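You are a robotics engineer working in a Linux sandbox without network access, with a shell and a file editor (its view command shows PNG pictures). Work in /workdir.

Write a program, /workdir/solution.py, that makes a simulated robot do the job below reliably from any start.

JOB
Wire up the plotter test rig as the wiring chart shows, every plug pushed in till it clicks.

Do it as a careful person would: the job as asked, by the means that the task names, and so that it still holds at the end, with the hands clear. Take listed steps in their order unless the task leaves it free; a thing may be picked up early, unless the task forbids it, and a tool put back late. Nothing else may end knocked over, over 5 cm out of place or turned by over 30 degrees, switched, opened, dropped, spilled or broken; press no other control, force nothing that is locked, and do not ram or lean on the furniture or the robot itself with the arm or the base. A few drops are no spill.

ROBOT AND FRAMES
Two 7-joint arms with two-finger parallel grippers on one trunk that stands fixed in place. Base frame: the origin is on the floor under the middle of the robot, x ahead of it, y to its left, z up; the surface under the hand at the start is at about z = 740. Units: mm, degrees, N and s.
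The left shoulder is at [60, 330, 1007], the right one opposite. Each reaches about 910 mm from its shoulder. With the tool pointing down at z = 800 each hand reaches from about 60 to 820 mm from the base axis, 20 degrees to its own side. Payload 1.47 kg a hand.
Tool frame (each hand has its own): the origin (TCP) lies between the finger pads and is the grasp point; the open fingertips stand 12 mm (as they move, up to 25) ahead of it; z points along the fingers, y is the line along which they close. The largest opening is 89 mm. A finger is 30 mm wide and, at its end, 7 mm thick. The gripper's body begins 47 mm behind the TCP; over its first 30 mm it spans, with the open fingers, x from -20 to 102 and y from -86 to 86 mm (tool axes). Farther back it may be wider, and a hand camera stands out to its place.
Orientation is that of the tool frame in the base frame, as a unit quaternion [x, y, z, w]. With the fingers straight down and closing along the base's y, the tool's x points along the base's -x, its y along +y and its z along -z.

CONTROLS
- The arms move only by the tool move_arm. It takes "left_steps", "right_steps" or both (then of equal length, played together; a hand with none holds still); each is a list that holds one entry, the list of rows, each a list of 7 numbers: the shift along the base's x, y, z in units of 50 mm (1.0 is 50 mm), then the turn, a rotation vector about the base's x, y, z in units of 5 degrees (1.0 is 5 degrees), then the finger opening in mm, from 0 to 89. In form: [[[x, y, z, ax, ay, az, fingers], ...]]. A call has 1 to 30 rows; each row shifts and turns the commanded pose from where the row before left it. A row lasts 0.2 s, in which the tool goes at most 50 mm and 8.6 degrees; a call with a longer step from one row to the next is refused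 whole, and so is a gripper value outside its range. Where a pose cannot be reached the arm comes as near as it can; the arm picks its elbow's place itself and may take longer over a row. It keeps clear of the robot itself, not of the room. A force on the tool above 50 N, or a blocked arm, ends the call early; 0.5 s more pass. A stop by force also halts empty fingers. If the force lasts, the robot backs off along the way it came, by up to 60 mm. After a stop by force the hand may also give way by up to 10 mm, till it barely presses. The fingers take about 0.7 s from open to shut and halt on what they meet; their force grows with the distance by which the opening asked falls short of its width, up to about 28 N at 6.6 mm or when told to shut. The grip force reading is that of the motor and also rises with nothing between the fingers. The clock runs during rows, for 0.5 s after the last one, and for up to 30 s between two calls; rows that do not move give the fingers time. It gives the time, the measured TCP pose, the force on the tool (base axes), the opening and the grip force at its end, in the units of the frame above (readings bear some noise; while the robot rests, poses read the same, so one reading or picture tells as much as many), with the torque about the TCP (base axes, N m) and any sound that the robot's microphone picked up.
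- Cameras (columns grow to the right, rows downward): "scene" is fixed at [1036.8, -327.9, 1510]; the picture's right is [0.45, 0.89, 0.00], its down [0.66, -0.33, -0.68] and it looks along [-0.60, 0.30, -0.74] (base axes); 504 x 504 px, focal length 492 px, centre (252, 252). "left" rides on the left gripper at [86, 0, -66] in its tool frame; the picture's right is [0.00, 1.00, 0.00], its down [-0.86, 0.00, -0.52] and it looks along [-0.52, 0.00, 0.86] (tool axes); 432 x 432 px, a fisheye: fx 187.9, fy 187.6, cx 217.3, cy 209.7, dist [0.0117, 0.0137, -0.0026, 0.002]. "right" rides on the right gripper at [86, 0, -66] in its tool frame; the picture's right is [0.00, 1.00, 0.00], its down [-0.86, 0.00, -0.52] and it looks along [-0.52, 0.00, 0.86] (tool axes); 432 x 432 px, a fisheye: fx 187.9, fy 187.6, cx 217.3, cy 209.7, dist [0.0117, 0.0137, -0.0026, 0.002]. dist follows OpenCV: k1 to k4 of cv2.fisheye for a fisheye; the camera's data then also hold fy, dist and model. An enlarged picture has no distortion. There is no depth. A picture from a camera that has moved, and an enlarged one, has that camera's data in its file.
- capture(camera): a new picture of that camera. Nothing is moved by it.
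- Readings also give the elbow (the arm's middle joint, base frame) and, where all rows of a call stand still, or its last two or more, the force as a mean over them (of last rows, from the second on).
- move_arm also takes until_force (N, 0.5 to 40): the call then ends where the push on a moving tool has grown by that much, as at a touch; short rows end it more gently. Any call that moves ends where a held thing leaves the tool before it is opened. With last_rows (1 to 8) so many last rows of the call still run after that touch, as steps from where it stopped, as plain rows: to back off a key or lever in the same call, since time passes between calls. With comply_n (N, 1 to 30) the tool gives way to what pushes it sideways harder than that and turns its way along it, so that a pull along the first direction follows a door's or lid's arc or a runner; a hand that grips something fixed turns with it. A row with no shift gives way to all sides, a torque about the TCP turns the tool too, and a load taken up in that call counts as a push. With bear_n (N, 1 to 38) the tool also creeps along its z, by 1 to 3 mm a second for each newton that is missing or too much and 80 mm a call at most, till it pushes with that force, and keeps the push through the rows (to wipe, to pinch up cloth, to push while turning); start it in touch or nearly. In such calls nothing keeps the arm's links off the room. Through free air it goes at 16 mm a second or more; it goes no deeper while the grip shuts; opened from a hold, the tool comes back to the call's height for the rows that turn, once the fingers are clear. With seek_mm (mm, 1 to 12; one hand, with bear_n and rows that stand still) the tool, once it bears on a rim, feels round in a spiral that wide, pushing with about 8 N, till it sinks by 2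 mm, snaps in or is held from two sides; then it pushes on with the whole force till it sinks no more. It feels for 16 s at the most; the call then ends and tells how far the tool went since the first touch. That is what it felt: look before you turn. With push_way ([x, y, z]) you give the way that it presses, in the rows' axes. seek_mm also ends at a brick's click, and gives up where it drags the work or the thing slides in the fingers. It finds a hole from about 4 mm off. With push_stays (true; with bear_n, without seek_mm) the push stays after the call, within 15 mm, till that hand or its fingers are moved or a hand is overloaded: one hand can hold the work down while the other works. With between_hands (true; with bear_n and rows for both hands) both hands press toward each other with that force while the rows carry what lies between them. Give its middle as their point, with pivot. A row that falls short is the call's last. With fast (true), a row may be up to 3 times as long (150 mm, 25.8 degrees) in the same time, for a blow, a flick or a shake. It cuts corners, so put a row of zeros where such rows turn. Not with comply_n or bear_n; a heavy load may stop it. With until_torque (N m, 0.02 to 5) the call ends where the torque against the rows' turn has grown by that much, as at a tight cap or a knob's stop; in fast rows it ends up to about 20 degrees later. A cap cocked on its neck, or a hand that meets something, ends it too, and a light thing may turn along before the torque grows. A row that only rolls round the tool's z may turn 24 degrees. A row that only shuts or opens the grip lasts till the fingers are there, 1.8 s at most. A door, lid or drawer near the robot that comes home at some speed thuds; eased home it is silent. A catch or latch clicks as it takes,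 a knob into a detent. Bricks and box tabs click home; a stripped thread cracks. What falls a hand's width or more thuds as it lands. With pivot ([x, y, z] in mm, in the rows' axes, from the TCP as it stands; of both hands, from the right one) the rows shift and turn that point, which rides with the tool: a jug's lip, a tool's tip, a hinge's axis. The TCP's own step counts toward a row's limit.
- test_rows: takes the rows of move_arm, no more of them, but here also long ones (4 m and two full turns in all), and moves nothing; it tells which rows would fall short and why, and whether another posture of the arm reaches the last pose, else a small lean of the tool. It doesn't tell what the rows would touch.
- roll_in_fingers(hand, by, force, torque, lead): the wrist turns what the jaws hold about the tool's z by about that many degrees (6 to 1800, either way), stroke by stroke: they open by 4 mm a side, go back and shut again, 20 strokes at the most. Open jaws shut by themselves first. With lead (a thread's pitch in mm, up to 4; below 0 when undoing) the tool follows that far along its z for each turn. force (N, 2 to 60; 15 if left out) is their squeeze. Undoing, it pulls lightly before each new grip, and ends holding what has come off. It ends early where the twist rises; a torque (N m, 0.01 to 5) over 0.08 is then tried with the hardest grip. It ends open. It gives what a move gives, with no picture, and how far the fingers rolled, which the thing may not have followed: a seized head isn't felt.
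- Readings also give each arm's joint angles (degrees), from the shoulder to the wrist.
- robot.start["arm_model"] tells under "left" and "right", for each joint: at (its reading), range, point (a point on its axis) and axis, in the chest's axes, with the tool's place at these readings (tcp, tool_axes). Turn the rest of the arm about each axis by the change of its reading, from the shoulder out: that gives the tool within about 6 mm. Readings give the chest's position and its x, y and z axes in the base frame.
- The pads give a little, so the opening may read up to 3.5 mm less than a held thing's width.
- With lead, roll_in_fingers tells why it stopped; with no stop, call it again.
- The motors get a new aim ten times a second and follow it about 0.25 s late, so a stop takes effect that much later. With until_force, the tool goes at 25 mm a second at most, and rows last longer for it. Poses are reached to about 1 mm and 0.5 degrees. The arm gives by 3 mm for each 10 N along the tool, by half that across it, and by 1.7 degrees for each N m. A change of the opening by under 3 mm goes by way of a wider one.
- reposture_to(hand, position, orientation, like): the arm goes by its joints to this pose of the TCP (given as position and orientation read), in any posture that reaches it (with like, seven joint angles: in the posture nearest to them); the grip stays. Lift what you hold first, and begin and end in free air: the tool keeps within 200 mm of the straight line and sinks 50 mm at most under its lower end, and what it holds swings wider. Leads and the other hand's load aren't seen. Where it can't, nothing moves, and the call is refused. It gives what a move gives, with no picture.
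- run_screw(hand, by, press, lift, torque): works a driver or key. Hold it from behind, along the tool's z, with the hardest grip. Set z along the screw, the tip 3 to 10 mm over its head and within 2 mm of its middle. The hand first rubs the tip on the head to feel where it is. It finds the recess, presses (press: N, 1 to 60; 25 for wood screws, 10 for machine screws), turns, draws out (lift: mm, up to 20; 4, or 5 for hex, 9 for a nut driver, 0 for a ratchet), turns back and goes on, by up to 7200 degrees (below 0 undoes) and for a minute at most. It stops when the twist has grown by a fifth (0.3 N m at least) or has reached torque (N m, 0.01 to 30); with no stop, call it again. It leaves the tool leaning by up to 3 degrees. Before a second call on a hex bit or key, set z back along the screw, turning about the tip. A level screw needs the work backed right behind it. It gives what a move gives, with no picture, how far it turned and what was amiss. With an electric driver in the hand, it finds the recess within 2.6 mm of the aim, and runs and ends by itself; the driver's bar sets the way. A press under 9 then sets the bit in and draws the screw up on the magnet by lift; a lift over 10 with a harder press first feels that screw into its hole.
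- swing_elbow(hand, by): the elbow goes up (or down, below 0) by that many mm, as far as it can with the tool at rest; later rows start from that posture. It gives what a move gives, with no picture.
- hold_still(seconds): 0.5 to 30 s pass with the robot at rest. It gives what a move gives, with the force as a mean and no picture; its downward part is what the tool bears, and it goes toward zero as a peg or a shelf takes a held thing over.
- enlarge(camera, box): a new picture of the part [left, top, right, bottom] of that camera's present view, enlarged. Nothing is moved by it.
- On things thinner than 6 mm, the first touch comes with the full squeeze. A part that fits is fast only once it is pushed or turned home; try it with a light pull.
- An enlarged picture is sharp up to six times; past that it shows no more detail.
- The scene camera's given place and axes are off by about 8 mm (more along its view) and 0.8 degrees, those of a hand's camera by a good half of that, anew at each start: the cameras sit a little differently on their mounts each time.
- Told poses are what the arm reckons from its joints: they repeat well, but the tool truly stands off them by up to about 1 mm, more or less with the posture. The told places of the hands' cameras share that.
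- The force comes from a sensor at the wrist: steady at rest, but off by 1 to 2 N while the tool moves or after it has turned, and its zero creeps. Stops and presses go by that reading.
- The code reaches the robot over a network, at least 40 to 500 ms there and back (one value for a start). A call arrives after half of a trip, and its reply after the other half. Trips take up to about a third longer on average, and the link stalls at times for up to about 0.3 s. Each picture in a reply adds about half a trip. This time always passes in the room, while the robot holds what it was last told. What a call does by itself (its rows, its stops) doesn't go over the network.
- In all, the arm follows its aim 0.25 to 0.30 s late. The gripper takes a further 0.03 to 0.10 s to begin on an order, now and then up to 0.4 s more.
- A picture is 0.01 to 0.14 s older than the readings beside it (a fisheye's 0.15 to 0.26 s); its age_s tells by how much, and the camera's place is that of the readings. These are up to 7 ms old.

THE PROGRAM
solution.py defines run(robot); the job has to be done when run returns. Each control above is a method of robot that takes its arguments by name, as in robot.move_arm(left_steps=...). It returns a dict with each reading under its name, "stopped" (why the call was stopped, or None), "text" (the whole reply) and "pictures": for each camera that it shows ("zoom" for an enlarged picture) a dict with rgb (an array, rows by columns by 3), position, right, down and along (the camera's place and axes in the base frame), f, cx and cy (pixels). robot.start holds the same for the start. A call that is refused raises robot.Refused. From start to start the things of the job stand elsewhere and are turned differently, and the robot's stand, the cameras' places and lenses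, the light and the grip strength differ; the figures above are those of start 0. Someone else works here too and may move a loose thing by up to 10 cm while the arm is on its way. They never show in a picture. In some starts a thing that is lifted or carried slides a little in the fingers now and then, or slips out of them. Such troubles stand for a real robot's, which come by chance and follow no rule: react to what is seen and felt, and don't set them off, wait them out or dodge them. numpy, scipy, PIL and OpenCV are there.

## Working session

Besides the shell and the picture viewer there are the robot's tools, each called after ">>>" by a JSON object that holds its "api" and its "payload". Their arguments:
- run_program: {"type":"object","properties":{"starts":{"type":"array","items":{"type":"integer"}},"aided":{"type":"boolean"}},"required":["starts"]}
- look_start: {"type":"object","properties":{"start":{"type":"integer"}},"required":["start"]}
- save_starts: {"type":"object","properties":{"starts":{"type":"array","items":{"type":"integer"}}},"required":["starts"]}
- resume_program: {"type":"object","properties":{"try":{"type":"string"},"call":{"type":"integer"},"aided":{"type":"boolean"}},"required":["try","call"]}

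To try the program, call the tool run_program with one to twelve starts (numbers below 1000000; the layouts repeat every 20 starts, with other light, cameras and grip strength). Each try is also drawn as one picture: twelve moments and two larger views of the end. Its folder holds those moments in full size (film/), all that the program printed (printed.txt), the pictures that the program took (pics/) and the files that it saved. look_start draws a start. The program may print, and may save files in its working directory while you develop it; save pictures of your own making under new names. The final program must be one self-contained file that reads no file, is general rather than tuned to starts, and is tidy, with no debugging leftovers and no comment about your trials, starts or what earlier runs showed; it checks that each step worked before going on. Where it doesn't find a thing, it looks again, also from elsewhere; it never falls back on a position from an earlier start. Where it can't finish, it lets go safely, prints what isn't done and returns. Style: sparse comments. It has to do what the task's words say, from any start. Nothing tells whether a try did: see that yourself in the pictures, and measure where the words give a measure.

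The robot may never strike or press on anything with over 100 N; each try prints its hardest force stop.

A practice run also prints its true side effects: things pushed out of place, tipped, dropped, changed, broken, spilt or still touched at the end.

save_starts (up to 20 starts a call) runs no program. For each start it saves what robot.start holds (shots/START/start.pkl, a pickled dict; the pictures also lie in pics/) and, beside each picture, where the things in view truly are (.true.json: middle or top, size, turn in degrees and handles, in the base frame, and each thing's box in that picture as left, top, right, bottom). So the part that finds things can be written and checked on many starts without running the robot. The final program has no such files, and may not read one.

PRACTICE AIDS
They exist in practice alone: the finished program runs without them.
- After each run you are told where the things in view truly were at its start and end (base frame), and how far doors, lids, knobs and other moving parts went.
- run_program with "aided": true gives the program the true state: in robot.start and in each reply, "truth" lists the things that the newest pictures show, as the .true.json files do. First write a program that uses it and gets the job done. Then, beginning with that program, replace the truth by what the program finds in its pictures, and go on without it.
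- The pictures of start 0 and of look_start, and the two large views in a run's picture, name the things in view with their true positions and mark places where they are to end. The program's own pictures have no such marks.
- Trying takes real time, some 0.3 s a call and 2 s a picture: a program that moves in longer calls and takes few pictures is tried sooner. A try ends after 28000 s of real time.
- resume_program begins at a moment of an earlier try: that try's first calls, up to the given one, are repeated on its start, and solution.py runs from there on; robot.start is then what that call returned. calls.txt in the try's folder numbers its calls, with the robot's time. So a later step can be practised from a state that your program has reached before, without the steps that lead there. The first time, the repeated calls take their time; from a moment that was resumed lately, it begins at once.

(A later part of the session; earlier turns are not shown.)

```bash
cd /workdir && cat src/f_job.py src/g_job.py
```

```text
# ---------------------------------------------------------------- the job

LOOKOUTS = [(480, 0, 1080), (450, 150, 1130), (450, -130, 1080), (570, 20, 1130)]
SURVEY_ANGLES = [(0, 25, 0), (35, 20, 0), (0, 10, -20), (0, -5, 0), (0, 10, 30), (-35, 20, 0)]
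LEFT_PARK, RIGHT_PARK = np.array([380.0, 200.0, 1100.0]), np.array([350.0, -400.0, 1050.0])
SEATED = Pose(np.array([0.0, -BODY_END - 0.5, SOCKET_Z]), np.eye(3))
LANDING_X, LANDING_Y, HANGING = -225.0, -230.0, 475.0
STANDOFF, MOST_STEPS, MOST_SETBACKS = 31.0, 60, 12


class Job:
    """Sockets 0 to 3 are the controller's and 4 to 7 the devices', each from left to right."""

    def __init__(self, robot):
        self.robot = robot
        self.left, self.right = Arm(robot, "left"), Arm(robot, "right")
        self.rig = None
        self.xs = CONTROLLER_X
        self.wanted = {}
        self.seated = set()
        self.lying = {colour: [] for colour in COLOURS}
        self.cables = {}
        self.held = None
        self.tried = []
        self.setbacks = dict.fromkeys(COLOURS, 0)
        self.moved_aside = dict.fromkeys(COLOURS, 0)

    # ------------------------------------------------------------ where things are

    def seat(self, socket, back=0.0):
        """The pose of a plug that is home in the socket, or that much short of it."""
        return self.rig.then(SEATED.moved([self.xs[socket], -back, 0]))

    def placed(self, x, y, z, yaw=0.0):
        return self.rig.then(Pose(np.array([x, y, z], float), turn([0, 0, yaw])))

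    def sockets_of(self, colour):
        """The lead's socket on the controller and that on its device."""
        return sorted(socket for socket in self.wanted if self.wanted[socket] == colour)

    def seated_of(self, colour):
        return [socket for socket in self.sockets_of(colour) if socket in self.seated]

    def obstacles(self, lying=False, but=None):
        boxes = [(self.rig, (-295, -8, -20), (295, 100, 9)), (self.rig, (-83, 0, 0), (83, 80, 78)),
                 (self.rig, (-75, 10, 0), (75, 70, 88)),
                 (chart_plane(self.rig), (-290, 0, -20), (290, 310, 10))]
        for x in self.xs[4:]:
            boxes += [(self.rig, (x - 30, 0, 0), (x + 30, 80, 67)), (self.rig, (x - 26, 9, 0), (x + 26, 70, 131))]
        plugs = [(self.seat(socket), 20) for socket in self.seated]
        if lying:
            plugs += [(plug, 2) for found in self.lying.values() for plug in found]
        for plug, stub in plugs:
            if but is None or length(plug.at - but.at) > 11:
                boxes += [(plug, (-8, -BODY_END, -6.5), (8, BODY_END, 6.5)),
                          (plug, (-4.5, BOOT_END - stub, -4), (4.5, NOSE_END, 4))]
        return Obstacles(boxes)

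    def travel(self, arm, goal, least_z=0.0, stride=35.0):
        """Go to the goal by the lowest way that keeps the hand off the rig."""
        obstacles, start, opening = self.obstacles(), arm.pose, max(arm.opening, arm.gap)
        needed = min(10, *(obstacles.room(end, opening) - 1 for end in (start, goal)))
        for z in np.maximum([0, 860, 900, 940, 990, 1060], least_z):
            way = [arm.leaning(end.moved(max(z - end.at[2], 0) * UP), -5) for end in (start, goal)] + [goal]
            way = way[bool(start.at[2] >= z):3 - bool(goal.at[2] >= z)]
            if all(obstacles.room(pose, opening) > needed for pose in arm.path(way, 15)):
                return arm.move(*way, stride=stride)
        raise Trouble("there is no free way for the hand")

    def lookout(self, x=0.0):
        """The pose from which the left camera looks straight down on the leads."""
        return self.rig.then(Pose(np.array([x, -30.0, 230.0]), attitude(0, -31)))

    def face_corners(self, left, right):
        return self.rig.world(lattice([left, right], [0], [SOCKET_Z - 20, SOCKET_Z + 35]))

    def view_from(self, x, angles):
        """Look at the rig's front there, with the hand rolled further if the arm is too short."""
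        poses = [self.left.viewpoint(front_of(self.rig, x).at, self.rig.axes @ attitude(*np.add(angles, [0, 0, roll])), 220)
                 for roll in range(0, 46, 5)]
        self.travel(self.left, next((pose for pose in poses if self.left.spare(pose) > 15), poses[-1]))

    # ------------------------------------------------------------ survey

    def find_rig(self):
        for place in LOOKOUTS:
            self.left.move(Pose(np.array(place, float), attitude()))
            self.rig = find_board(self.left.capture())
            if self.rig is not None:
                self.travel(self.left, self.lookout())
                self.rig = find_board(self.left.capture()) or self.rig
                return
        raise Trouble("the rig was not found")

    def measure_rig(self):
        """Find the controller's sockets from all sides, which also shows how the camera sits."""
        sightings = []
        for angles in SURVEY_ANGLES:
            self.view_from(0, angles)
            view = self.left.look_at(self.face_corners(-95, 95))
            sightings += [(view, i, uv) for i, uv in find_controller_sockets(view, self.rig).items()]
            if len(sightings) >= 4:
                self.rig, self.left.fix, miss = adjust(self.rig, sightings)
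        if len(sightings) < 12 or miss > 1:
            raise Trouble("the controller's sockets were not found")

    def read_rig(self):
        """Find the devices' sockets; gives the labels of all eight sockets."""
        numbers, devices = {}, {}
        for x, angles in ((0, (0, 25, 0)), (-90, (15, 20, 0)), (90, (-25, 20, 0)), (0, (0, 12, 0))):
            self.view_from(x, angles)
            if len(numbers) < 4:
                view = self.left.look_at(self.face_corners(-95, 95))
                labels = {i: socket_label(view, self.rig, at, True) for i, at in enumerate(CONTROLLER_X)}
                numbers.update({i: label for i, label in labels.items() if label is not None})
            for side in (-1, 1):
                if x * side >= 0 and len(devices) < 4:
                    view = self.left.look_at(self.face_corners(100 * side, 290 * side))
                    for at in find_device_sockets(view, self.rig):
                        label = socket_label(view, self.rig, at, False)
                        if label is not None and all(abs(at - other) > 30 for other in devices):
                            devices[at] = label
            if len(numbers) == 4 and len(devices) == 4:
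                self.xs = np.concatenate([CONTROLLER_X, sorted(devices)])
                return [numbers[i] for i in range(4)], [devices[at] for at in sorted(devices)]
        raise Trouble("not all sockets and their labels were found")

    def read_chart(self, numbers, names):
        corners = chart_plane(self.rig).world(lattice([-260, 0, 260], [60, 280], [0]))
        for x, y, tilt in ((0, 60, 20), (-60, 20, 25), (30, 0, 25), (-20, 90, 15)):
            self.travel(self.left, self.rig.then(Pose(np.array([x - 20, y, 360.0]), attitude(0, tilt))))
            rows = chart_rows(self.left.look_at(corners), self.rig)
            if len(rows) == 4:
                starts = pair_off([ends[0] for ends in rows.values()], numbers)
                finishes = pair_off([ends[1] for ends in rows.values()], names)
                if starts and finishes:
                    for colour, start, finish in zip(rows, starts, finishes):
                        self.wanted[int(start)] = self.wanted[4 + int(finish)] = colour
                    return
        raise Trouble("the chart could not be read")

    def survey(self):
        self.right.move(Pose(RIGHT_PARK, self.right.pose.axes))
        for last in (False, False, True):
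            try:
                self.find_rig()
                self.measure_rig()
                return self.read_chart(*self.read_rig())
            except Trouble:
                if last:
                    raise
                self.left.move(Pose(np.array(LOOKOUTS[0], float), attitude()))

    # ------------------------------------------------------------ looking at the leads

    def plugs_in(self, views, colour):
        """What may be loose plugs of that colour, as (score, pose), best first."""
        x, y = self.rig.at[:2]
        found = distinct([item for view in views
                          for item in lying_plugs(view, colour, (x - 370, x + 345), (y - 370, y + 30))])
        seats = np.reshape([self.seat(socket).at for socket in self.seated_of(colour)], (-1, 3))
        seats = on_ray(seats, views[0], LYING_Z)
        return [(score, plug) for score, plug in found if distances(plug.at, seats) > 12
                and (self.rig.local(plug.at)[1] < -6 or abs(self.rig.local(plug.at)[0]) > 295)]

    def close_look(self, colour, guess, size=45):
        """The lying plug nearest to the guess in an enlarged picture, or None, and that picture."""
        view = self.left.look_at(guess.at + lattice([-size, size], [-size, size], [0]))
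        x, y = guess.at[:2]
        found = [plug for _, plug in lying_plugs(view, colour, (x - 40, x + 40), (y - 40, y + 40))]
        starts = sorted(found, key=lambda plug: length(plug.at - guess.at))[:1] + [guess]
        fits = [fit_plug(view, colour, Pose(np.array([*start.at[:2], TABLE_Z + z]),
                                            turn([0, 0, heading(start.axes[:, 1])]) @ turn([0, roll, 0])),
                         [6, 6, 1.5, 8, 8, 15])
                for start in starts for z, roll in ((PLUG_HEIGHT / 2, 0), (PLUG_WIDTH / 2, 90))]
        plug, support = max(fits, key=lambda fit: fit[1])
        return plug if support > 0.55 else None, view

    def cables_in(self, views, x_range, y_range):
        sheet = Sheet(self.rig, x_range, y_range, 1.5)
        return {colour: cable_points(views, colour, sheet, [boot_of(self.seat(s)) for s in self.seated_of(colour)],
                                     self.lying) for colour in COLOURS}

    def look_over(self, colour, x=0.0):
        """Find all loose plugs and cables; the plugs of this colour are checked closely."""
        self.left.opening = 89.0
        self.travel(self.left, self.lookout(x), 880)
        views = [self.left.look_at(self.rig.world(lattice(half, [-320, 0], [0]))) for half in ([-340, 20], [-20, 340])]
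        for other in COLOURS:
            count = 2 - len(self.seated_of(other))
            found = self.plugs_in(views, other) if count else []
            self.lying[other] = [plug for score, plug in found[:count] if score > 0.8 and other != colour]
            for _, guess in found[:4]:
                if other == colour and len(self.lying[colour]) < count:
                    plug, _ = self.close_look(colour, guess)
                    if plug and distances(plug.at, [known.at for known in self.lying[colour]]) > 11:
                        self.lying[colour].append(Pose(plug.at, turn([0, 0, heading(plug.axes[:, 1])])))
        self.cables = self.cables_in(views, (-320, 335), (-320, -9))

    def find_plugs(self, colour):
        for x in (0, -170, 110):
            self.look_over(colour, x)
            if self.lying[colour]:
                break
        return list(self.lying[colour])

    def look_again(self, colour, seen):
        """The plug and the cables round it, from close above."""
        plug, view = self.close_look(colour, seen)
        if plug is None:
            raise Trouble(f"the {colour} plug is no longer where it was seen")
        self.lying[colour] = [plug] + [other for other in self.lying[colour]
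                                       if distances(other.at, [seen.at, plug.at]) > 11]
        x, y, _ = self.rig.local(plug.at)
        for other, points in self.cables_in([view], (x - 50, x + 50), (y - 50, min(y + 50, -9))).items():
            old = self.cables[other]
            self.cables[other] = np.vstack([points, old[~view.sees(old) | (distances(old, plug.at) > 50)]])
        return plug

    def other_cables(self, colour):
        return np.vstack([points for other, points in self.cables.items() if other != colour])

    def fixed_cables(self, colour):
        return np.vstack([np.zeros((0, 3)), *(points for other, points in self.cables.items()
                                              if other != colour and self.seated_of(other))])

    def is_covered(self, colour):
        others = self.other_cables(colour)
        return covers(others, self.cables[colour]) or any(
            distances(plug.world(SPINE), others).min() < 4 for plug in self.lying[colour])

    def future_cables(self, colour):
        """Where the cables will lie that are to be plugged in before this one."""
        leads = self.leads_to_do()
        loops = [future_loop(self.rig, [boot_of(self.seat(socket)) for socket in self.sockets_of(other)])
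                 for other in leads[:leads.index(colour)]]
        return np.vstack([np.zeros((0, 3)), *loops])

    # ------------------------------------------------------------ choosing a grip

    def fits_socket(self, hold, socket, spare=0.0, room=4.0):
        """Whether the left hand can bring a plug that it holds so into the socket."""
        tools = [tool_for(self.seat(socket, back), hold) for back in (0, STANDOFF)]
        obstacles = self.obstacles(but=self.seat(socket))
        return all(self.left.spare(tool) > spare and obstacles.room(tool, 24) > room for tool in tools)

    def free_grips(self, colour, thing, size, options, arms, ahead_of_time=False):
        """Those grips on the thing that an arm reaches with the hand clear of all else."""
        obstacles = self.obstacles(True, None if size == CABLE else thing)
        others, fixed = self.other_cables(colour), self.fixed_cables(colour)
        if ahead_of_time:
            others, fixed = (np.vstack([points, self.future_cables(colour)]) for points in (others, fixed))
        if size != CABLE and distances(thing.world(SPINE - [0, 8, 0]), fixed).min() < 4:
            return
        own, others = (points[distances(points, thing.at) < 80] for points in (self.cables[colour], others))
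        for option, arm in itertools.product(options, arms):
            grip = table_grip(arm, thing, size, *option)
            if (arm.spare(grip.tool) > 0 and (size == CABLE or pad_share(grip.hold) > 0.22)
                    and not fouls(grip, own, others)
                    and grip.tool.world(hand_points(grip.opening))[:, 2].min() > TABLE_Z + option[0] - 0.1
                    and all(obstacles.room(grip.tool.moved(-up * grip.tool.axes[:, 2]), grip.opening) > 2
                            for up in (0, 15, 30, 50))):
                yield grip

    def plugging_grip(self, colour, plug, socket):
        if on_its_side(plug):
            return None
        grips = self.free_grips(colour, plug, FLAT, PLUGGING_GRIPS, [self.left])
        return next((grip for grip in grips if self.fits_socket(grip.hold, socket)), None)

    def shifting_grip(self, colour, plug, ahead_of_time=False):
        size = ON_SIDE if on_its_side(plug) else FLAT
        return next(self.free_grips(colour, plug, size, SHIFTING_GRIPS, [self.left, self.right], ahead_of_time), None)
< truncated lines 276-332 >
...       (plugs, 42, 40)):
            cost += weight * np.maximum(needed - distances(spine, points).min(1), 0)
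        for socket in self.seated_of(colour):
            cost += 1e4 * (distances(places, boot_of(self.seat(socket))) > CABLE_LENGTH - 90)
        poses = [Pose(place, self.rig.axes) for place in places]
        for i in np.flatnonzero(cost < cost.min() + 2000):
            if self.left.spare(tool_for(poses[i], hold_of(11, 20))) < 10:
                later = colour != self.leads_to_do()[0] and self.right.spare(tool_for(poses[i], hold_of(0, 20, -15, 0, 180))) > 10
                cost[i] += 40 if later else 1e4
        return [(cost[i], poses[i]) for i in np.argsort(cost)[:200]]

    def lay_down(self):
        """Set the held plug down in a clear place; one that is held by its cable lands first."""
        colour, grip = self.held
        arm, obstacles = grip.arm, self.obstacles(True)
        hanging = length(grip.hold.at[:2]) * (grip.width == CABLE_WIDTH)
        for _, plug in self.clear_places(colour, arm.pose.then(grip.hold).at):
            tool = tool_for(plug, grip.hold)
            over = tool.moved((hanging + 45) * UP + 0.7 * hanging * plug.axes[:, 1])
            if (min(arm.spare(tool), arm.spare(over)) > 0 and obstacles.room(tool, 28) > 3
                    and self.rig.local(tool.at)[1] > -290):
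                self.travel(arm, over, over.at[2], 20)
                arm.move(tool.moved(20 * UP), stride=10)
                arm.feel(tool.moved(-6 * UP), 4.0)
                arm.move(arm.pose.moved(2 * UP))
                return self.let_go(arm)
        raise Trouble("there is no place to set the plug down")

    def let_go(self, arm):
        """Open the fingers and draw them back; the right hand goes out of the way."""
        if arm.opening == 0:
            arm.set_fingers(arm.gap + 10)
        self.held = None
        arm.move(arm.pose.moved(-45 * arm.pose.axes[:, 2]), stride=15)
        if arm is self.right:
            self.travel(arm, Pose(RIGHT_PARK, attitude(arm.angles(arm.pose.axes)[0])), 900)

    def shift(self, colour, plugs, whole=False):
        """Move one of the plugs to a clear place; tells whether one could be gripped."""
        for plug in plugs:
            if self.tries(plug) < 2 and self.shifting_grip(colour, plug):
                self.take(colour, plug, lambda seen: self.shifting_grip(colour, seen))
                if whole:
                    self.lift_clear(-60)
                self.lay_down()
                return True
        return False

    def fetch(self, colour, plugs):
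        """Take a wholly loose lead by its cable, near a plug, and lay that in a clear place."""
        points = self.cables[colour]
        if not len(points):
            raise Trouble(f"the {colour} lead was not found")
        ends = np.array([plug.at for plug in plugs] or [points[points[:, 1].argmax()]])
        spots = points[(points[:, 2] < TABLE_Z + 6) & (distances(points, ends) > 42)]
        for near in spots[np.argsort(distances(spots, ends))][::8]:
            end = ends[length(ends - near).argmin()]
            spot = straight_stretch(points, near, end)
            if spot is None or self.tries(spot, 15):
                continue
            for grip in self.free_grips(colour, spot, CABLE, CABLE_GRIPS, [self.left, self.right]):
                self.tried.append(spot.at)
                self.hover(grip)
                beyond = Pose(np.array([0, min(length(end - spot.at), 150), 4]), np.eye(3))
                self.close_on(colour, grip._replace(hold=grip.hold.then(beyond)))
                self.lift_clear(-60)
                return self.lay_down()
        self.tried.clear()
        raise Trouble(f"the {colour} lead cannot be gripped where it lies")

    def lift_clear(self, end_x):
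        """Lift the whole lead from among the others, and lay it out toward end_x on top of them."""
        colour, grip = self.held
        arm, plug = grip.arm, grip.arm.pose.then(grip.hold)
        (x, y, z), yaw = self.rig.local(plug.at), heading(plug.axes[:, 1])

        def tool(*place):
            return arm.leaning(tool_for(self.placed(*place), grip.hold))

        top, y = HANGING + 60, min(y, -60)
        columns = [(x + share * (LANDING_X - x), min(y + share * (LANDING_Y - y), -120)) for share in np.linspace(0, 1, 11)]
        column = next((xy for xy in columns if arm.spare(tool(*xy, top, yaw)) > 20), columns[-1])
        arm.move(tool(x, y, z + 60, yaw), tool(*column, 300, yaw), tool(*column, top, yaw), stride=18)
        self.lying[colour] = []
        run_x, run_y = max(end_x - 50, -40), LANDING_Y + 30 * (self.setbacks[colour] % 3)
        along = next((yaw for yaw in (-90, -60, -30) if arm.spare(tool(run_x, run_y, 250, yaw)) > 20), 0)
        arm.move(tool(LANDING_X, run_y, top, along), stride=18)
        arm.play(np.zeros((10, 6)))
        arm.move(tool(LANDING_X, run_y, HANGING + 10, along), tool(run_x, run_y, HANGING + LANDING_X - run_x, along),
                 tool(end_x, -140, 130, 0), stride=18)

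    # ------------------------------------------------------------ plugging in

    def measure_hold(self, view):
        """Note where the plug now is in the left hand; tells whether that is much as before."""
        colour, grip = self.held
        tool = self.left.pose
        doubt = [3, 5, 5, 10, 8 if self.left.gap > PLUG_WIDTH + 1.5 else 1, 1.5]
        best = (None, 0.0)
        for along, pitch in lattice([0, -4, 4, -8, 8, -12], [0, -12, 12, -25, 25]):
            fit = fit_plug(view, colour, tool.then(grip.hold), doubt, "sides", [0, along, 0, pitch, 0, 0])
            best = max(best, fit, key=lambda item: item[1])
            if best[1] > 0.85:
                break
        if best[1] < 0.6:
            raise Trouble(f"the {colour} plug is not seen between the fingers")
        hold = tool.inverse().then(best[0])
        self.held = colour, grip._replace(hold=hold)
        return length(hold.at - grip.hold.at) < 4 and length(turn_vector(hold.axes @ grip.hold.axes.T)) < 5

    def line_up(self, socket):
        """Look at plug and socket together; gives the plug's pose when it is home."""
        front = front_of(self.rig, self.xs[socket])
        for _ in range(3):
            self.left.move(tool_for(self.seat(socket, STANDOFF), self.hold), stride=15)
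            view = self.left.look_at(np.vstack([self.left.pose.then(self.hold).world(SIGNS * [14, 30, 10]),
                                                front.world(SIGNS * [14, 12, 0])]))
            as_before = self.measure_hold(view)
            if pad_share(self.hold) < 0.12 or not self.fits_socket(self.hold, socket, -6, 0):
                raise Trouble("the plug has slid too far in the fingers")
            if as_before:
                break
        seen = find_socket(view, front, socket < 4, 4)
        return self.seat(socket).moved(0 if seen is None else seen - front.at)

    @property
    def hold(self):
        return self.held[1].hold

    def push_home(self):
        """Push the held plug in, feeling for the hole; tells whether it clicked."""
        before = len(self.left.sounds)
        self.left.play(np.zeros((3, 6)), bear_n=15, seek_mm=4, push_way=self.rig.axes[:, 1].tolist())
        sounds = self.left.sounds[before:]
        return sounds.rfind("snap") > sounds.rfind("pop")

    def plug_in(self, socket):
        """Carry the held plug to the socket, push it in till it clicks and let it go."""
        standoff = tool_for(self.seat(socket, STANDOFF), self.hold)
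        self.travel(self.left, standoff, standoff.at[2] + 30, 20)
        for _ in range(3):
            home = self.line_up(socket)
            near = home.moved(-(NOSE_END - BODY_END + 3) * home.axes[:, 1])
            self.left.move(tool_for(near, self.hold), stride=10, within=0.8)
            if self.push_home():
                self.seated.add(socket)
                return self.let_go(self.left)
            self.left.move(self.left.pose.moved(-20 * home.axes[:, 1]), stride=5)
        raise Trouble("the plug does not go in")

    def is_far(self, socket):
        return self.left.spare(tool_for(self.seat(socket, STANDOFF), hold_of(11, 19, 10))) < 4

    def hold_for(self, socket):
        """The plainest hold with which the left hand works at that socket."""
        if self.is_far(socket):
            holds = [hold_of(10, 16, tilt, roll) for roll in range(31, 48, 2) for tilt in (8, 3, 14)]
        else:
            holds = [hold_of(11, 18, tilt) for tilt in (5, 10, 15)]
        hold = next((hold for hold in holds if self.fits_socket(hold, socket, 4, 2.5)), None)
        if hold is None:
            raise Trouble("a socket is out of reach")
        return hold

    def unplug(self, socket, bound_for):
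        """Draw the plug out of the socket with the hold that it needs for the other one."""
        hold = self.hold_for(bound_for)
        width = PLUG_DIAGONAL if self.is_far(bound_for) else PLUG_WIDTH
        grip = Grip(self.left, tool_for(self.seat(socket), hold), width + 11, hold, width)
        self.left.opening = grip.opening
        self.travel(self.left, grip.tool.moved(-60 * grip.tool.axes[:, 2]))
        self.close_on(self.wanted[socket], grip)
        self.seated.discard(socket)
        sounds = self.left.sounds
        self.left.move(self.left.pose.moved(-STANDOFF * self.rig.axes[:, 1]), stride=4)
        self.left.sounds = sounds

    def check_sockets(self):
        """Look at the seated plugs; one that is not home no longer counts."""
        self.left.sounds = self.right.sounds = ""
        self.left.opening = 89.0
        self.travel(self.left, self.lookout(), 880)
        for socket in sorted(self.seated):
            seat = self.seat(socket)
            view = self.left.look_at(seat.world(SIGNS * 30))
            plug, support = fit_plug(view, self.wanted[socket], seat, [1.5, 5, 0.3, 3, 3, 3], "nose")
            out = -seat.local(plug.at)[1]
            _log("socket", socket, round(support, 2), seat.local(plug.at))
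            if support < 0.5 or abs(out) > 3:
                self.seated.discard(socket)

    # ------------------------------------------------------------ the order of work

    def leads_to_do(self):
        """Far sockets come first, while there is room for the slanted hand at the controller."""
        devices = sorted(range(4, 8), key=lambda s: (not self.is_far(s), self.xs[s] < 0, -abs(self.xs[s])))
        return [colour for colour in (self.wanted[socket] for socket in devices)
                if len(self.seated_of(colour)) < 2 and self.setbacks[colour] < MOST_SETBACKS]

    def make_way(self):
        """Move a plug of a later lead that the earlier ones would bury; tells whether one was."""
        for colour in self.leads_to_do()[1:]:
            plugs = self.lying[colour]
            if plugs and self.moved_aside[colour] < 2 and not any(
                    self.shifting_grip(colour, plug, True) for plug in plugs):
                self.moved_aside[colour] += 1
                self.look_over(colour)
                self.shift(colour, sorted(self.lying[colour], key=lambda plug: self.clear_places(colour, plug.at)[0][0]))
                return True
        return False

    def free_a_plug(self, colour, plugs):
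        """Bring a plug of the lead to where the left hand can take it squarely."""
        covered = self.is_covered(colour)
        if not self.seated_of(colour):
            far = len(plugs) < 2 or any(self.left.spare(tool_for(plug, hold_of(11, 20))) < 0 for plug in plugs)
            if not self.shift(colour, plugs, covered or far):
                self.fetch(colour, plugs)
        elif covered or not self.shift(colour, plugs):
            socket = self.seated_of(colour)[0]
            self.setbacks[colour] += 1
            self.unplug(socket, socket)
            self.lift_clear(self.xs[socket])
            self.plug_in(socket)

    def advance(self, colour):
        """Plug in one end of the lead, or do what has to come before that.

        A far socket is reached only with a slanted grip, which the table leaves no room for:
        the lead's socket on the controller holds the plug while the hand takes that grip.
        """
        own, device = self.sockets_of(colour)
        by_way_of = device not in self.seated and self.is_far(device)
        socket = own if by_way_of else max({own, device} - self.seated, key=lambda s: self.xs[s])
        if by_way_of and own - 1 in self.seated:
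            self.unplug(own - 1, own - 1)
            return self.lay_down()
        plugs = sorted(self.find_plugs(colour), key=lambda plug: -plug.at[0])
        fresh = not self.seated_of(colour)
        if fresh and self.make_way():
            return
        ready = [plug for plug in plugs if not self.tries(plug) and self.plugging_grip(colour, plug, socket)]
        if not ready:
            return self.free_a_plug(colour, plugs)
        if socket not in self.seated:
            tangled = fresh and (self.is_covered(colour) or len(ready) < 2)
            self.take(colour, ready[0], lambda seen: self.plugging_grip(colour, seen, socket))
            if tangled:
                self.lift_clear(self.xs[socket])
            self.plug_in(socket)
        if by_way_of:
            self.unplug(own, device)
            self.plug_in(device)

    def recover(self):
        """Set down what is held and bring both hands into free air."""
        if self.held and self.held[1].arm.holds:
            try:
                self.lay_down()
            except Trouble as trouble:
                print(f"Letting go where it is: {trouble}.")
        self.held = None
        for arm in (self.left, self.right):
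            if arm.pose.at[2] < 860 or arm.opening == 0 or (arm is self.right and length(arm.pose.at - RIGHT_PARK) > 20):
                self.let_go(arm)

    def wire(self):
        troubled = False
        for _ in range(MOST_STEPS):
            colour = None
            try:
                if troubled:
                    self.recover()
                    troubled = False
                if "pop" in self.left.sounds + self.right.sounds or not self.leads_to_do():
                    self.check_sockets()
                if not self.leads_to_do():
                    return
                colour = self.leads_to_do()[0]
                self.advance(colour)
            except (Trouble, self.robot.Refused) as trouble:
                print(f"Trying again: {trouble}.")
                troubled = True
                if colour:
                    self.setbacks[colour] += 1
        self.recover()


def run(robot):
    job = Job(robot)
    try:
        job.survey()
        job.wire()
        job.travel(job.left, job.lookout(), 900)
    except (Trouble, robot.Refused) as trouble:
        print(f"Stopped: {trouble}.")
    left_over = [colour for colour in COLOURS if len(job.seated_of(colour)) < 2]
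    if left_over:
        print("Not fully plugged in:", ", ".join(left_over))
```

>>> {"api": "run_program", "payload": {"starts": [0,5,9,18]}}

```text
start 0: the program ran to its end; ended at 500 s after 377 calls; force stops 0; side effects: none; picture: runs/012_start0/film.png
truly, at the start (base frame, mm): yellow lead middle [631.0, -58.0, 743.0]; yellow plug middle [556.0, 48.0, 746.0], turned 20.0 degrees; yellow plug middle [618.0, 71.0, 746.0], turned 20.0 degrees; blue lead middle [438.0, -178.0, 742.0]; blue plug middle [396.0, -56.0, 746.0], turned 5.0 degrees; blue plug middle [462.0, -51.0, 746.0], turned 5.0 degrees; red lead middle [753.0, -175.0, 743.0]; red plug middle [729.0, -47.0, 746.0], turned -4.0 degrees; red plug middle [795.0, -52.0, 746.0], turned -4.0 degrees; green lead middle [424.0, -61.0, 744.0]; green plug middle [431.0, 69.0, 746.0], turned -22.0 degrees; green plug middle [492.0, 44.0, 746.0], turned -22.0 degrees; wiring chart middle [547.0, 295.0, 873.0], turned 1.0 degrees
truly, at the end (base frame, mm): yellow lead middle [455.0, -19.0, 757.0]; yellow plug middle [400.0, 101.0, 779.0], turned 0.0 degrees; yellow plug middle [485.0, 101.0, 778.0], turned 0.0 degrees; blue lead middle [652.0, -7.0, 754.0]; blue plug middle [525.0, 101.0, 779.0], turned 1.0 degrees; blue plug middle [780.0, 101.0, 778.0], turned -2.0 degrees; red lead middle [441.0, -9.0, 757.0]; red plug middle [310.0, 101.0, 778.0], turned 1.0 degrees; red plug middle [565.0, 101.0, 778.0], turned 0.0 degrees; green lead middle [654.0, -20.0, 759.0]; green plug middle [605.0, 101.0, 779.0], turned 0.0 degrees; green plug middle [690.0, 101.0, 779.0], turned 0.0 degrees; wiring chart middle [547.0, 295.0, 873.0], turned 1.0 degrees
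seated [0, 1, 2, 3, 4, 5, 6, 7] t 500

start 5: the program ran to its end; ended at 799 s after 646 calls; force stops 0; side effects: none; picture: runs/012_start5/film.png
truly, at the start (base frame, mm): yellow lead middle [690.0, -86.0, 743.0]; yellow plug middle [665.0, 41.0, 746.0], turned -4.0 degrees; yellow plug middle [730.0, 37.0, 746.0], turned -4.0 degrees; blue lead middle [291.0, -48.0, 742.0]; blue plug middle [314.0, 80.0, 746.0], turned -25.0 degrees; blue plug middle [374.0, 52.0, 746.0], turned -25.0 degrees; red lead middle [832.0, -87.0, 743.0]; red plug middle [812.0, 41.0, 746.0], turned -6.0 degrees; red plug middle [877.0, 35.0, 746.0], turned -6.0 degrees; green lead middle [465.0, -109.0, 743.0]; green plug middle [485.0, 19.0, 746.0], turned -24.0 degrees; green plug middle [546.0, -7.0, 746.0], turned -24.0 degrees; wiring chart middle [636.0, 289.0, 873.0], turned 1.0 degrees
truly, at the end (base frame, mm): yellow lead middle [494.0, -11.0, 765.0]; yellow plug middle [450.0, 101.0, 778.0], turned -180.0 degrees; yellow plug middle [535.0, 101.0, 778.0], turned 180.0 degrees; blue lead middle [702.0, -8.0, 756.0]; blue plug middle [575.0, 101.0, 778.0], turned 1.0 degrees; blue plug middle [830.0, 101.0, 778.0], turned 0.0 degrees; red lead middle [486.0, -7.0, 755.0]; red plug middle [361.0, 101.0, 778.0], turned 2.0 degrees; red plug middle [615.0, 101.0, 778.0], turned 0.0 degrees; green lead middle [682.0, -20.0, 756.0]; green plug middle [655.0, 101.0, 778.0], turned -1.0 degrees; green plug middle [740.0, 101.0, 778.0], turned 0.0 degrees; wiring chart middle [636.0, 289.0, 873.0], turned 1.0 degrees
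Trying again: the left arm did not get there (it fell short).
Trying again: the red plug cannot be gripped where it lies.
Trying again: the red plug cannot be gripped where it lies.
Trying again: the red plug cannot be gripped where it lies.
Trying again: the red plug cannot be gripped where it lies.
Trying again: the red plug cannot be gripped where it lies.
Trying again: the red plug cannot be gripped where it lies.
Trying again: the left arm did not get there (it fell short).
seated [0, 1, 2, 3, 4, 5, 6, 7] t 799

start 9: the program ran to its end; ended at 413 s after 285 calls; force stops 0; side effects: none; picture: runs/012_start9/film.png
truly, at the start (base frame, mm): yellow lead middle [752.0, 11.0, 744.0]; yellow plug middle [654.0, 95.0, 746.0], turned 35.0 degrees; yellow plug middle [708.0, 133.0, 746.0], turned 35.0 degrees; blue lead middle [407.0, -89.0, 742.0]; blue plug middle [376.0, 37.0, 746.0], turned -1.0 degrees; blue plug middle [442.0, 36.0, 746.0], turned -1.0 degrees; red lead middle [773.0, -35.0, 744.0]; red plug middle [799.0, 93.0, 747.0], turned -26.0 degrees; red plug middle [858.0, 62.0, 746.0], turned -27.0 degrees; green lead middle [532.0, -19.0, 743.0]; green plug middle [539.0, 110.0, 746.0], turned -18.0 degrees; green plug middle [602.0, 90.0, 746.0], turned -18.0 degrees; wiring chart middle [593.0, 393.0, 873.0], turned 1.0 degrees
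truly, at the end (base frame, mm): yellow lead middle [847.0, 55.0, 762.0]; yellow plug middle [792.0, 186.0, 748.0], turned -132.0 degrees; yellow plug middle [712.0, 59.0, 748.0], turned -104.0 degrees; blue lead middle [703.0, 91.0, 758.0]; blue plug middle [575.0, 201.0, 778.0], turned 1.0 degrees; blue plug middle [829.0, 201.0, 778.0], turned -2.0 degrees; red lead middle [449.0, -37.0, 760.0]; red plug middle [321.0, -15.0, 749.0], turned -18.0 degrees; red plug middle [504.0, 87.0, 747.0], turned 150.0 degrees; green lead middle [657.0, 138.0, 768.0]; green plug middle [739.0, 201.0, 778.0], turned -2.0 degrees; green plug middle [655.0, 201.0, 778.0], turned 0.0 degrees; wiring chart middle [593.0, 393.0, 873.0], turned 1.0 degrees
Trying again: the right arm did not get there (it fell short).
Letting go where it is: the right arm did not get there (it fell short).
Trying again: the right arm did not get there (it fell short).
Trying again: the right arm did not get there (it fell short).
Trying again: the right arm did not get there (it fell short).
Trying again: the right arm did not get there (it fell short).
Trying again: the right arm did not get there (it fell short).
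Trying again: the right arm did not get there (it fell short).
Trying again: the right arm did not get there (it fell short).
Trying again: the right arm did not get there (it fell short).
Trying again: the right arm did not get there (it fell short).
Trying again: the right arm did not get there (it fell short).
Trying again: the right arm did not get there (it fell short).
Trying again: the right arm did not get there (it fell short).
Trying again: the right arm did not get there (it fell short).
Trying again: the right arm did not get there (it fell short).
Trying again: the right arm did not get there (it fell short).
Trying again: the right arm did not get there (it fell short).
Trying again: the right arm did not get there (it fell short).
Trying again: the right arm did not get there (it fell short).
Stopped: the right arm did not get there (it fell short).
Not fully plugged in: red, yellow
seated [1, 3, 6, 7] t 355

start 18: the program ran to its end; ended at 1212 s after 735 calls; force stops 0; side effects: none; picture: runs/012_start18/film.png
truly, at the start (base frame, mm): yellow lead middle [733.0, -60.0, 743.0]; yellow plug middle [648.0, 38.0, 746.0], turned 25.0 degrees; yellow plug middle [707.0, 66.0, 746.0], turned 26.0 degrees; blue lead middle [466.0, -127.0, 744.0]; blue plug middle [377.0, -33.0, 746.0], turned 30.0 degrees; blue plug middle [435.0, -1.0, 746.0], turned 28.0 degrees; red lead middle [734.0, -139.0, 745.0]; red plug middle [777.0, -16.0, 747.0], turned -36.0 degrees; red plug middle [832.0, -55.0, 747.0], turned -34.0 degrees; green lead middle [560.0, -131.0, 743.0]; green plug middle [528.0, -8.0, 746.0], turned 0.0 degrees; green plug middle [594.0, -3.0, 746.0], turned -1.0 degrees; wiring chart middle [585.0, 286.0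, 873.0], turned 0.0 degrees
truly, at the end (base frame, mm): yellow lead middle [444.0, -12.0, 765.0]; yellow plug middle [347.0, -57.0, 750.0], turned 117.0 degrees; yellow plug middle [535.0, 101.0, 778.0], turned 180.0 degrees; blue lead middle [703.0, -7.0, 754.0]; blue plug middle [575.0, 101.0, 778.0], turned 2.0 degrees; blue plug middle [830.0, 101.0, 778.0], turned -1.0 degrees; red lead middle [486.0, -9.0, 758.0]; red plug middle [361.0, 101.0, 779.0], turned 1.0 degrees; red plug middle [615.0, 101.0, 778.0], turned -1.0 degrees; green lead middle [686.0, -6.0, 781.0]; green plug middle [655.0, 101.0, 779.0], turned -179.0 degrees; green plug middle [738.0, 100.0, 779.0], turned 175.0 degrees; wiring chart middle [585.0, 286.0, 873.0], turned 0.0 degrees
Trying again: the yellow plug cannot be gripped where it lies.
Trying again: the left arm did not get there (it fell short).
Trying again: the yellow plug cannot be gripped where it lies.
Trying again: the yellow plug cannot be gripped where it lies.
Trying again: the yellow plug is no longer where it was seen.
Trying again: the yellow plug cannot be gripped where it lies.
Trying again: the yellow plug is no longer where it was seen.
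Trying again: the yellow plug cannot be gripped where it lies.
Not fully plugged in: yellow
seated [0, 1, 2, 3, 4, 6, 7] t 1212
```

```bash
cd /workdir && sed -n 118,182p src/g_job.py; cat src/cc_cable.py src/d_arm.py src/e_grip.py
```

```text
    def shifting_grip(self, colour, plug, ahead_of_time=False):
        size = ON_SIDE if on_its_side(plug) else FLAT
        return next(self.free_grips(colour, plug, size, SHIFTING_GRIPS, [self.left, self.right], ahead_of_time), None)

    def tries(self, thing, within=8.0):
        return sum(distances(place, thing.at) < within for place in self.tried)

    # ------------------------------------------------------------ picking up and setting down

    def hover(self, grip):
        if grip.arm is self.right:
            self.travel(self.left, Pose(LEFT_PARK, attitude()))
        grip.arm.opening = 40.0
        above = grip.tool.moved(-70 * grip.tool.axes[:, 2])
        self.travel(grip.arm, above, min(above.at[2], 860))

    def close_on(self, colour, grip):
        arm = grip.arm
        arm.opening = grip.opening
        way = [grip.tool.moved(-up * grip.tool.axes[:, 2]) for up in (60, 20)]
        if length(turn_vector(arm.pose.axes @ grip.tool.axes.T)) > 15:
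            self.travel(arm, way[0])
        arm.move(*way, stride=20, within=0.8)
        if arm.feel(grip.tool) > 4.0:
            raise Trouble("the fingers came down on something")
        arm.set_fingers(0.0)
        if not -3.6 < arm.gap - grip.width < 1.2:
            raise Trouble(f"the fingers closed to {arm.gap:.0f} mm, not {grip.width:.0f}")
        self.held = colour, grip

    def take(self, colour, plug, choose):
        """Grip the lying plug as choose says, and draw it back and up from under any cable."""
        self.tried.append(plug.at)
        grip = choose(plug)
        self.hover(grip)
        if grip.arm is self.left:
            plug = self.look_again(colour, plug)
            grip = choose(plug)
            if grip is None or grip.arm is not self.left:
                raise Trouble(f"the {colour} plug cannot be gripped where it lies")
        self.close_on(colour, grip)
        self.lying[colour] = [other for other in self.lying[colour] if other is not plug]
        if grip.arm.gap < PLUG_WIDTH - 1.5:
            roll = TOPPLING_ROLL * (-1) ** (self.setbacks[colour] + len(self.tried) // 2)
            self.held = colour, grip._replace(hold=Pose(grip.hold.at, turn([roll, 0, 0]) @ grip.hold.axes))
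        back = grip.arm.pose.moved(-18 * plug.axes[:, 1] + 8 * UP)
        if grip.arm.spare(back) < 0 or distances(plug.world([0, NOSE_END, 0]), self.other_cables(colour)) > 15:
            back = grip.arm.pose.moved(8 * UP)
        grip.arm.move(back, back.moved(15 * UP), stride=8)

    def clear_places(self, colour, near):
        """Places where a hand can take the plug when its turn comes, as (cost, pose), best first."""
        places = self.rig.world(lattice(range(-252, 220, 6), range(-250, -64, 12), [PLUG_HEIGHT / 2]))
        spine = places[:, None] + lattice([0], range(-30, 21, 10), [0]) @ self.rig.axes.T
        cables = np.vstack([self.other_cables(colour), self.future_cables(colour)])
        low = cables[:, 2] < TABLE_Z + 6
        plugs = [plug.world(SPINE) for found in self.lying.values() for plug in found if length(plug.at - near) > 11]
        cost = length(places - near) + 80 * (distances(places, self.tried) < 15)
        for points, needed, weight in ((cables[low], 14, 30), (cables[low], 26, 4), (cables[~low], 36, 40),
                                       (plugs, 42, 40)):
            cost += weight * np.maximum(needed - distances(spine, points).min(1), 0)
        for socket in self.seated_of(colour):
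            cost += 1e4 * (distances(places, boot_of(self.seat(socket))) > CABLE_LENGTH - 90)
        poses = [Pose(place, self.rig.axes) for place in places]
        for i in np.flatnonzero(cost < cost.min() + 2000):


# ---------------------------------------------------------------- cables

CABLE_WIDTH, CABLE_LENGTH, DROOP = 4.5, 425.0, 90.0
RAISED_Z = TABLE_Z + PLUG_HEIGHT
SPINE = lattice([0], np.arange(BOOT_END + 1, NOSE_END, 1.5), [0])


def cable_z(points, boots):
    """How high a cable is at these places, if it hangs from those boots of seated plugs."""
    share = (1 + np.cos(np.pi * np.minimum(distances(points, boots) / DROOP, 1))) / 2
    return TABLE_Z + CABLE_WIDTH / 2 + (SOCKET_Z - CABLE_WIDTH / 2) * share


def on_ray(points, view, z):
    """The places at height z that look the same as the points."""
    rays = view.pose.at - points
    return points + rays * (z - points[:, 2:]) / rays[:, 2:]


def coloured(views, points, colour):
    return np.any([(tint(view.sample(points), colour) > 1) & view.sees(points) for view in views], axis=0)


def cable_points(views, colour, sheet, boots, lying):
    """Points on that cable, in views from one place; lying holds each colour's loose plugs."""
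    points = sheet.points.copy()
    points[..., 2] = cable_z(points, boots)
    mask = coloured(views, points, colour)
    mask = np.any([blob for blob, _ in blobs(mask)] + [mask & False], axis=0)
    raised = cv2.morphologyEx(mask.astype(np.uint8), cv2.MORPH_OPEN, disc(4))[mask] > 0
    points = points[mask]
    keep = np.ones(len(points), bool)
    for other, plugs in lying.items():
        for plug in plugs:
            if other == colour:
                for z in TABLE_Z + np.array([2, 6, 10, 14]):
                    keep &= (np.abs(plug.local(on_ray(points, views[0], z))) > [11.5, 16.5, 11]).any(1)
            else:
                top = plug.world(SPINE) + 5 * UP
                across = top[coloured(views, top[None], colour)[0]]
                raised |= distances(on_ray(points, views[0], RAISED_Z), across) < 26
    raised &= points[:, 2] < RAISED_Z
    points[raised] = on_ray(points[raised], views[0], RAISED_Z)
    return points[keep]


def covers(others, own):
    """Whether one of the other cables lies over this one, parting it in the picture."""
    tree = KDTree(own[:, :2])
    pieces = connected_components(tree.sparse_distance_matrix(tree, 2.4))[1]
    return any(len(set(pieces[near])) > 1 for near in tree.query_ball_point(others[:, :2], 5.0))


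def future_loop(rig, boots):
    """A band of points where the cable will lie once its plugs are seated with these boots."""
    (left, y, _), (right, _, _) = sorted(map(tuple, rig.local(boots)))
    half = (right - left) / 2
    leg = max(0, CABLE_LENGTH - np.pi * half) / 2
    angles = np.linspace(0, np.pi, 200)
    down = np.concatenate([np.arange(-36, leg, 2), leg + half * np.sin(angles[:100])])
    out = np.concatenate([np.full(len(down) - 100, half), half * np.cos(angles[:100])])
    pointed = out * (1 - (half / 210) ** 2 * np.clip(down / (leg + half), 0, 1))
    sides = [np.array([left + half + side * (xs + spread), y - down - spread, 0 * down]).T
             for xs in (out, (out + pointed) / 2, pointed) for spread in (-4, 4) for side in (-1, 1)]
    points = rig.world(np.vstack(sides))
    points[:, 2] = np.maximum(cable_z(points, boots), RAISED_Z)
    return points


def straight_stretch(points, near, toward):
    """The pose of the cable at a point, y along it toward a place, or None at a bend or fork."""
    around = points[length(points - near) < 11, :2]
    if len(around) < 15:
        return None
    spread, ways = np.linalg.eigh(np.cov(around.T))
    if spread[0] > 3.5 or spread[1] < 25:
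        return None
    along = ways[:, 1] * np.sign(ways[:, 1] @ (toward - near)[:2] + 1e-9)
    return Pose(np.array([*around.mean(0), TABLE_Z + CABLE_WIDTH / 2]), turn([0, 0, heading(along)]))


# ---------------------------------------------------------------- arms

FACING = np.array([[0.0, -1.0, 0.0], [-1.0, 0.0, 0.0], [0.0, 0.0, -1.0]])
FINGERTIP, FINGER_HALF = 24.7, 15.0
HAND_LENGTH, WRIST_OFFSET, ARM_LENGTH = 247.0, 76.0, 640.0
PICTURE_SIZE, SHARPEST_BOX, WIDEST_BOX = 432, 72, 230


def attitude(yaw=0.0, tilt=0.0, roll=0.0):
    """Tool axes, fingers down and camera toward -y; tilt points them to +y, roll to +x."""
    return Rotation.from_euler("ZYX", [yaw, -roll, tilt], degrees=True).as_matrix() @ FACING


def hand_points(opening):
    """Points on the skin of the fingers, knuckles, body and camera, in the tool frame."""
    inner, across = opening / 2, np.linspace(-FINGER_HALF, FINGER_HALF, 5)
    half = np.vstack([lattice(across, [inner, inner + 7], [FINGERTIP, 20]),
                      lattice(across, [inner, inner + 7, inner + 13.5], [16.5, 8, 0, -10, -20]),
                      lattice([-6, 6], [inner / 2 + 37], [-28]), lattice([-6, 6], [61], [-41]),
                      lattice([-24, 0, 24], [0, 25, 51], [-47]),
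                      lattice([-37, 0, 37], [0, 25, 51], [-72, -100, -140, -190, -240]),
                      lattice([70, 104], [22], [-50, -90])])
    return np.vstack([half, half * [1, -1, 1]])


class Arm:
    def __init__(self, robot, side):
        self.robot, self.side, self.reading = robot, side, robot.start
        self.shoulder = np.array([60.0, 330.0 if side == "left" else -330.0, 1007.0])
        self.middle_yaw = 55.0 if side == "left" else 110.0
        self.opening = min(self.gap, 89.0)
        self.fix = np.zeros(6)
        self.lens = View(robot.start["pictures"][side], self.fix)
        self.mount = self.pose.inverse().then(self.lens.told)
        self.sounds = ""

    @property
    def pose(self):
        return Pose(np.array(self.reading[self.side + "_position"], float),
                    Rotation.from_quat(self.reading[self.side + "_orientation"]).as_matrix())

    @property
    def gap(self):
        return float(self.reading[self.side + "_finger_gap"])

    @property
    def holds(self):
        return self.opening == 0 and self.gap > 0.8

    def angles(self, axes):
        yaw, roll, tilt = Rotation.from_matrix(axes @ FACING).as_euler("ZYX", degrees=True)
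        return np.array([self.middle_yaw + wrap(yaw - self.middle_yaw), tilt, -roll])

    def spare(self, tool):
        """By how many mm the arm is longer than it need be to put the tool there."""
        x, y, z = tool.local(self.shoulder) + [0, 0, HAND_LENGTH]
        twist = self.angles(tool.axes)[0] - heading(tool.at - self.shoulder) - 180
        if abs(twist) > 160:
            return -abs(twist)
        return ARM_LENGTH - np.hypot(z, np.hypot(x, y) - WRIST_OFFSET)

    def leaning(self, tool, spare=20.0):
        """The pose with the hand leant toward the shoulder as far as it takes to reach it."""
        axis = unit(np.cross(UP, self.shoulder - tool.at))
        leant = [Pose(tool.at, turn(axis * angle) @ tool.axes) for angle in range(0, 61, 5)]
        return next((pose for pose in leant if self.spare(pose) > spare), max(leant, key=self.spare))

    def path(self, goals, stride=35.0):
        """Poses a row apart from here through the goals, never turning past the wrist's ends."""
        poses = [self.pose]
        for goal in goals:
            start = poses[-1]
            first, last = self.angles(start.axes), self.angles(goal.axes)
            count = int(np.ceil(max(length(goal.at - start.at) / stride,
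                                    np.abs(last - first).sum() / min(8.0, stride), 1)))
            poses += [Pose(start.at + share * (goal.at - start.at), attitude(*first + share * (last - first)))
                      for share in np.arange(1, count + 1) / count]
        return poses[1:]

    def play(self, steps, **options):
        """Run rows of (shift, turn); tells why they were stopped, or None."""
        rows = [[*map(float, step / np.repeat([50, 5], 3)), float(self.opening)] for step in steps]
        for first in range(0, len(rows), 30):
            self.reading = self.robot.move_arm(**{self.side + "_steps": [rows[first:first + 30]]}, **options)
            self.sounds += f" {self.reading.get('heard') or ''}"
            if self.reading["stopped"]:
                break
        return self.reading["stopped"]

    def follow(self, poses, **options):
        return self.play([np.concatenate([b.at - a.at, turn_vector(b.axes @ a.axes.T)])
                          for a, b in zip([self.pose, *poses], poses)], **options)

    def move(self, *goals, stride=35.0, within=None):
        """Go through free air; with within, trim the last pose to that many mm."""
        poses = self.path(goals, stride)
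        stopped = self.follow(poses)
        if stopped and "left the tool" in stopped and self.holds:
            reached = np.argmin([length(pose.at - self.pose.at) for pose in poses])
            stopped = self.follow(self.path(poses[reached:], stride + 1))
        for _ in range(3):
            if stopped or not within or length(self.pose.at - goals[-1].at) <= within:
                break
            stopped = self.follow(self.path(goals[-1:]))
        if stopped or length(self.pose.at - goals[-1].at) > 8:
            raise Trouble(f"the {self.side} arm did not get there ({stopped or 'it fell short'})")

    def feel(self, goal, force=5.0):
        """Go gently until something is touched; tells how far short of the goal that was."""
        self.follow(self.path([goal], 5.0), until_force=force)
        return length(self.pose.at - goal.at)

    def set_fingers(self, opening):
        self.opening = opening
        self.play(np.zeros((1, 6)))

    def capture(self):
        self.play(np.zeros((1, 6)))
        return View(self.robot.capture(camera=self.side)["pictures"][self.side], self.fix)

    def look_at(self, points, rest=True):
        """An enlarged picture that takes in these points."""
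        if rest:
            self.play(np.zeros((1, 6)))
        camera = self.pose.then(self.mount).then(Pose(self.fix[:3], turn(self.fix[3:])))
        uv = self.lens.pixels(camera.local(points))
        half = np.clip((uv.max(0) - uv.min(0)).max(), SHARPEST_BOX, WIDEST_BOX) / 2
        middle = np.clip((uv.max(0) + uv.min(0)) / 2, half, PICTURE_SIZE - half)
        box = [int(round(edge)) for edge in (*middle - half, *middle + half)]
        return View(self.robot.enlarge(camera=self.side, box=box)["pictures"]["zoom"], self.fix)

    def viewpoint(self, point, axes, distance):
        """The tool's pose from which its camera sees the point, clear of the fingers."""
        sight = turn([0, 8, 0]) @ self.mount.axes[:, 2]
        return Pose(point - axes @ (self.mount.at + distance * sight), axes)


class Obstacles:
    """Boxes that the hand keeps off, each a pose with its lower and upper corner."""

    def __init__(self, boxes):
        self.at = np.array([pose.world(np.add(low, high) / 2) for pose, low, high in boxes])
        self.axes = np.array([pose.axes for pose, _, _ in boxes])
        self.half = np.array([np.subtract(high, low) / 2 for _, low, high in boxes])

    def room(self, tool, opening):
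        """The least distance of the hand from any box; below 0 inside one."""
        local = (tool.world(hand_points(opening))[None] - self.at[:, None]) @ self.axes
        outside = np.abs(local) - self.half[:, None]
        return float((length(np.maximum(outside, 0)) + np.minimum(outside.max(-1), 0)).min())


# ---------------------------------------------------------------- grips

# hold is the pose of the gripped thing in the tool frame
Grip = namedtuple("Grip", "arm tool opening hold width")
SIDE_POINTS = lattice([0], np.linspace(-12, 12, 9), np.linspace(-5.5, 5.5, 6))
FLAT, ON_SIDE, CABLE = (PLUG_WIDTH, PLUG_HEIGHT), (PLUG_HEIGHT, PLUG_WIDTH), (CABLE_WIDTH, CABLE_WIDTH)
PLUG_DIAGONAL, TOPPLING_ROLL = 20.2, 52.0


def hold_of(ahead, deep, tilt=0.0, roll=0.0, yaw=0.0):
    """The hold on a plug that is ahead of the fingers' middle by so much."""
    return Pose(np.array([-ahead, 0.0, deep]), attitude(yaw, tilt, roll).T)


def tool_for(plug, hold):
    return plug.then(hold.inverse())


def pad_share(hold):
    """The share of the plug's side that lies on the pads."""
    x, _, z = hold.world(SIDE_POINTS).T
    return np.mean((np.abs(x) < FINGER_HALF - 0.5) & (z < FINGERTIP - 1))


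def table_grip(arm, thing, size, floor, ahead, tilt, askew, slack, flip):
    """A grip on a lying thing of that width and height, the lowest fingertip floor above the table."""
    width, height = size
    flip += 180 * (arm.side == "right")
    axes = attitude(heading(thing.axes[:, 1]) + askew + flip, tilt)
    opening = width + 2 * slack + 32 * np.sin(np.radians(abs(askew)))
    tips = np.array([[ahead - FINGER_HALF, 0, FINGERTIP], [ahead + FINGER_HALF, 0, FINGERTIP]])
    deep = (floor - height / 2 - (tips @ axes[2]).min()) / -axes[2, 2]
    middle = np.array([*thing.at[:2], TABLE_Z + height / 2])
    tool = Pose(middle - axes @ [-ahead, 0, deep], axes)
    return Grip(arm, tool, opening, hold_of(ahead, deep, tilt, 0, flip), width)


def fouls(grip, own, others):
    """Whether the fingers would meet a cable; only the lead's own may be between them."""
    points = np.vstack([own, others])
    x, y, z = grip.tool.local(points + CABLE_WIDTH / 2 * UP).T
    margin = np.where(points[:, 2] > TABLE_Z + 6, 4.0, 1.0)
    outer = grip.opening / 2 + np.where(z > 18, 7, 13.5)
    met = (z < FINGERTIP) & (np.abs(x) < FINGER_HALF + margin) & (np.abs(y) < outer + margin)
    met[:len(own)] &= np.abs(y[:len(own)]) > 9
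    return met.sum() > 2


def by_cost(options, ideal, weights):
    return options[np.argsort(np.abs(options - ideal) @ weights, kind="stable")]


# floor, ahead, tilt, askew, slack, flip
PLUGGING_GRIPS = by_cost(lattice([2, 5.5], [8, 11, 14], range(-5, 26, 5), [-20, -10, 0, 10, 20], [3, 6], [0]),
                         [2, 11, 0, 0, 6, 0], [1.5, 1, 0.4, 0.5, 1.2, 0])
SHIFTING_GRIPS = by_cost(lattice([1.5, 5.5], [-12, -6, 0, 6, 12, 17], range(-50, 41, 10), [-24, -12, 0, 12, 24],
                                 [3, 7], [0, 180]),
                         [1.5, 0, 0, 0, 7, 0], [1.5, 0.4, 0.3, 0.5, 1.2, 0.01])
CABLE_GRIPS = by_cost(lattice([0], [0], range(-40, 41, 10), [0], [4, 7], [0, 180]),
                      [0, 0, 0, 0, 7, 0], [0, 0, 0.3, 0, 1.2, 0.01])
```

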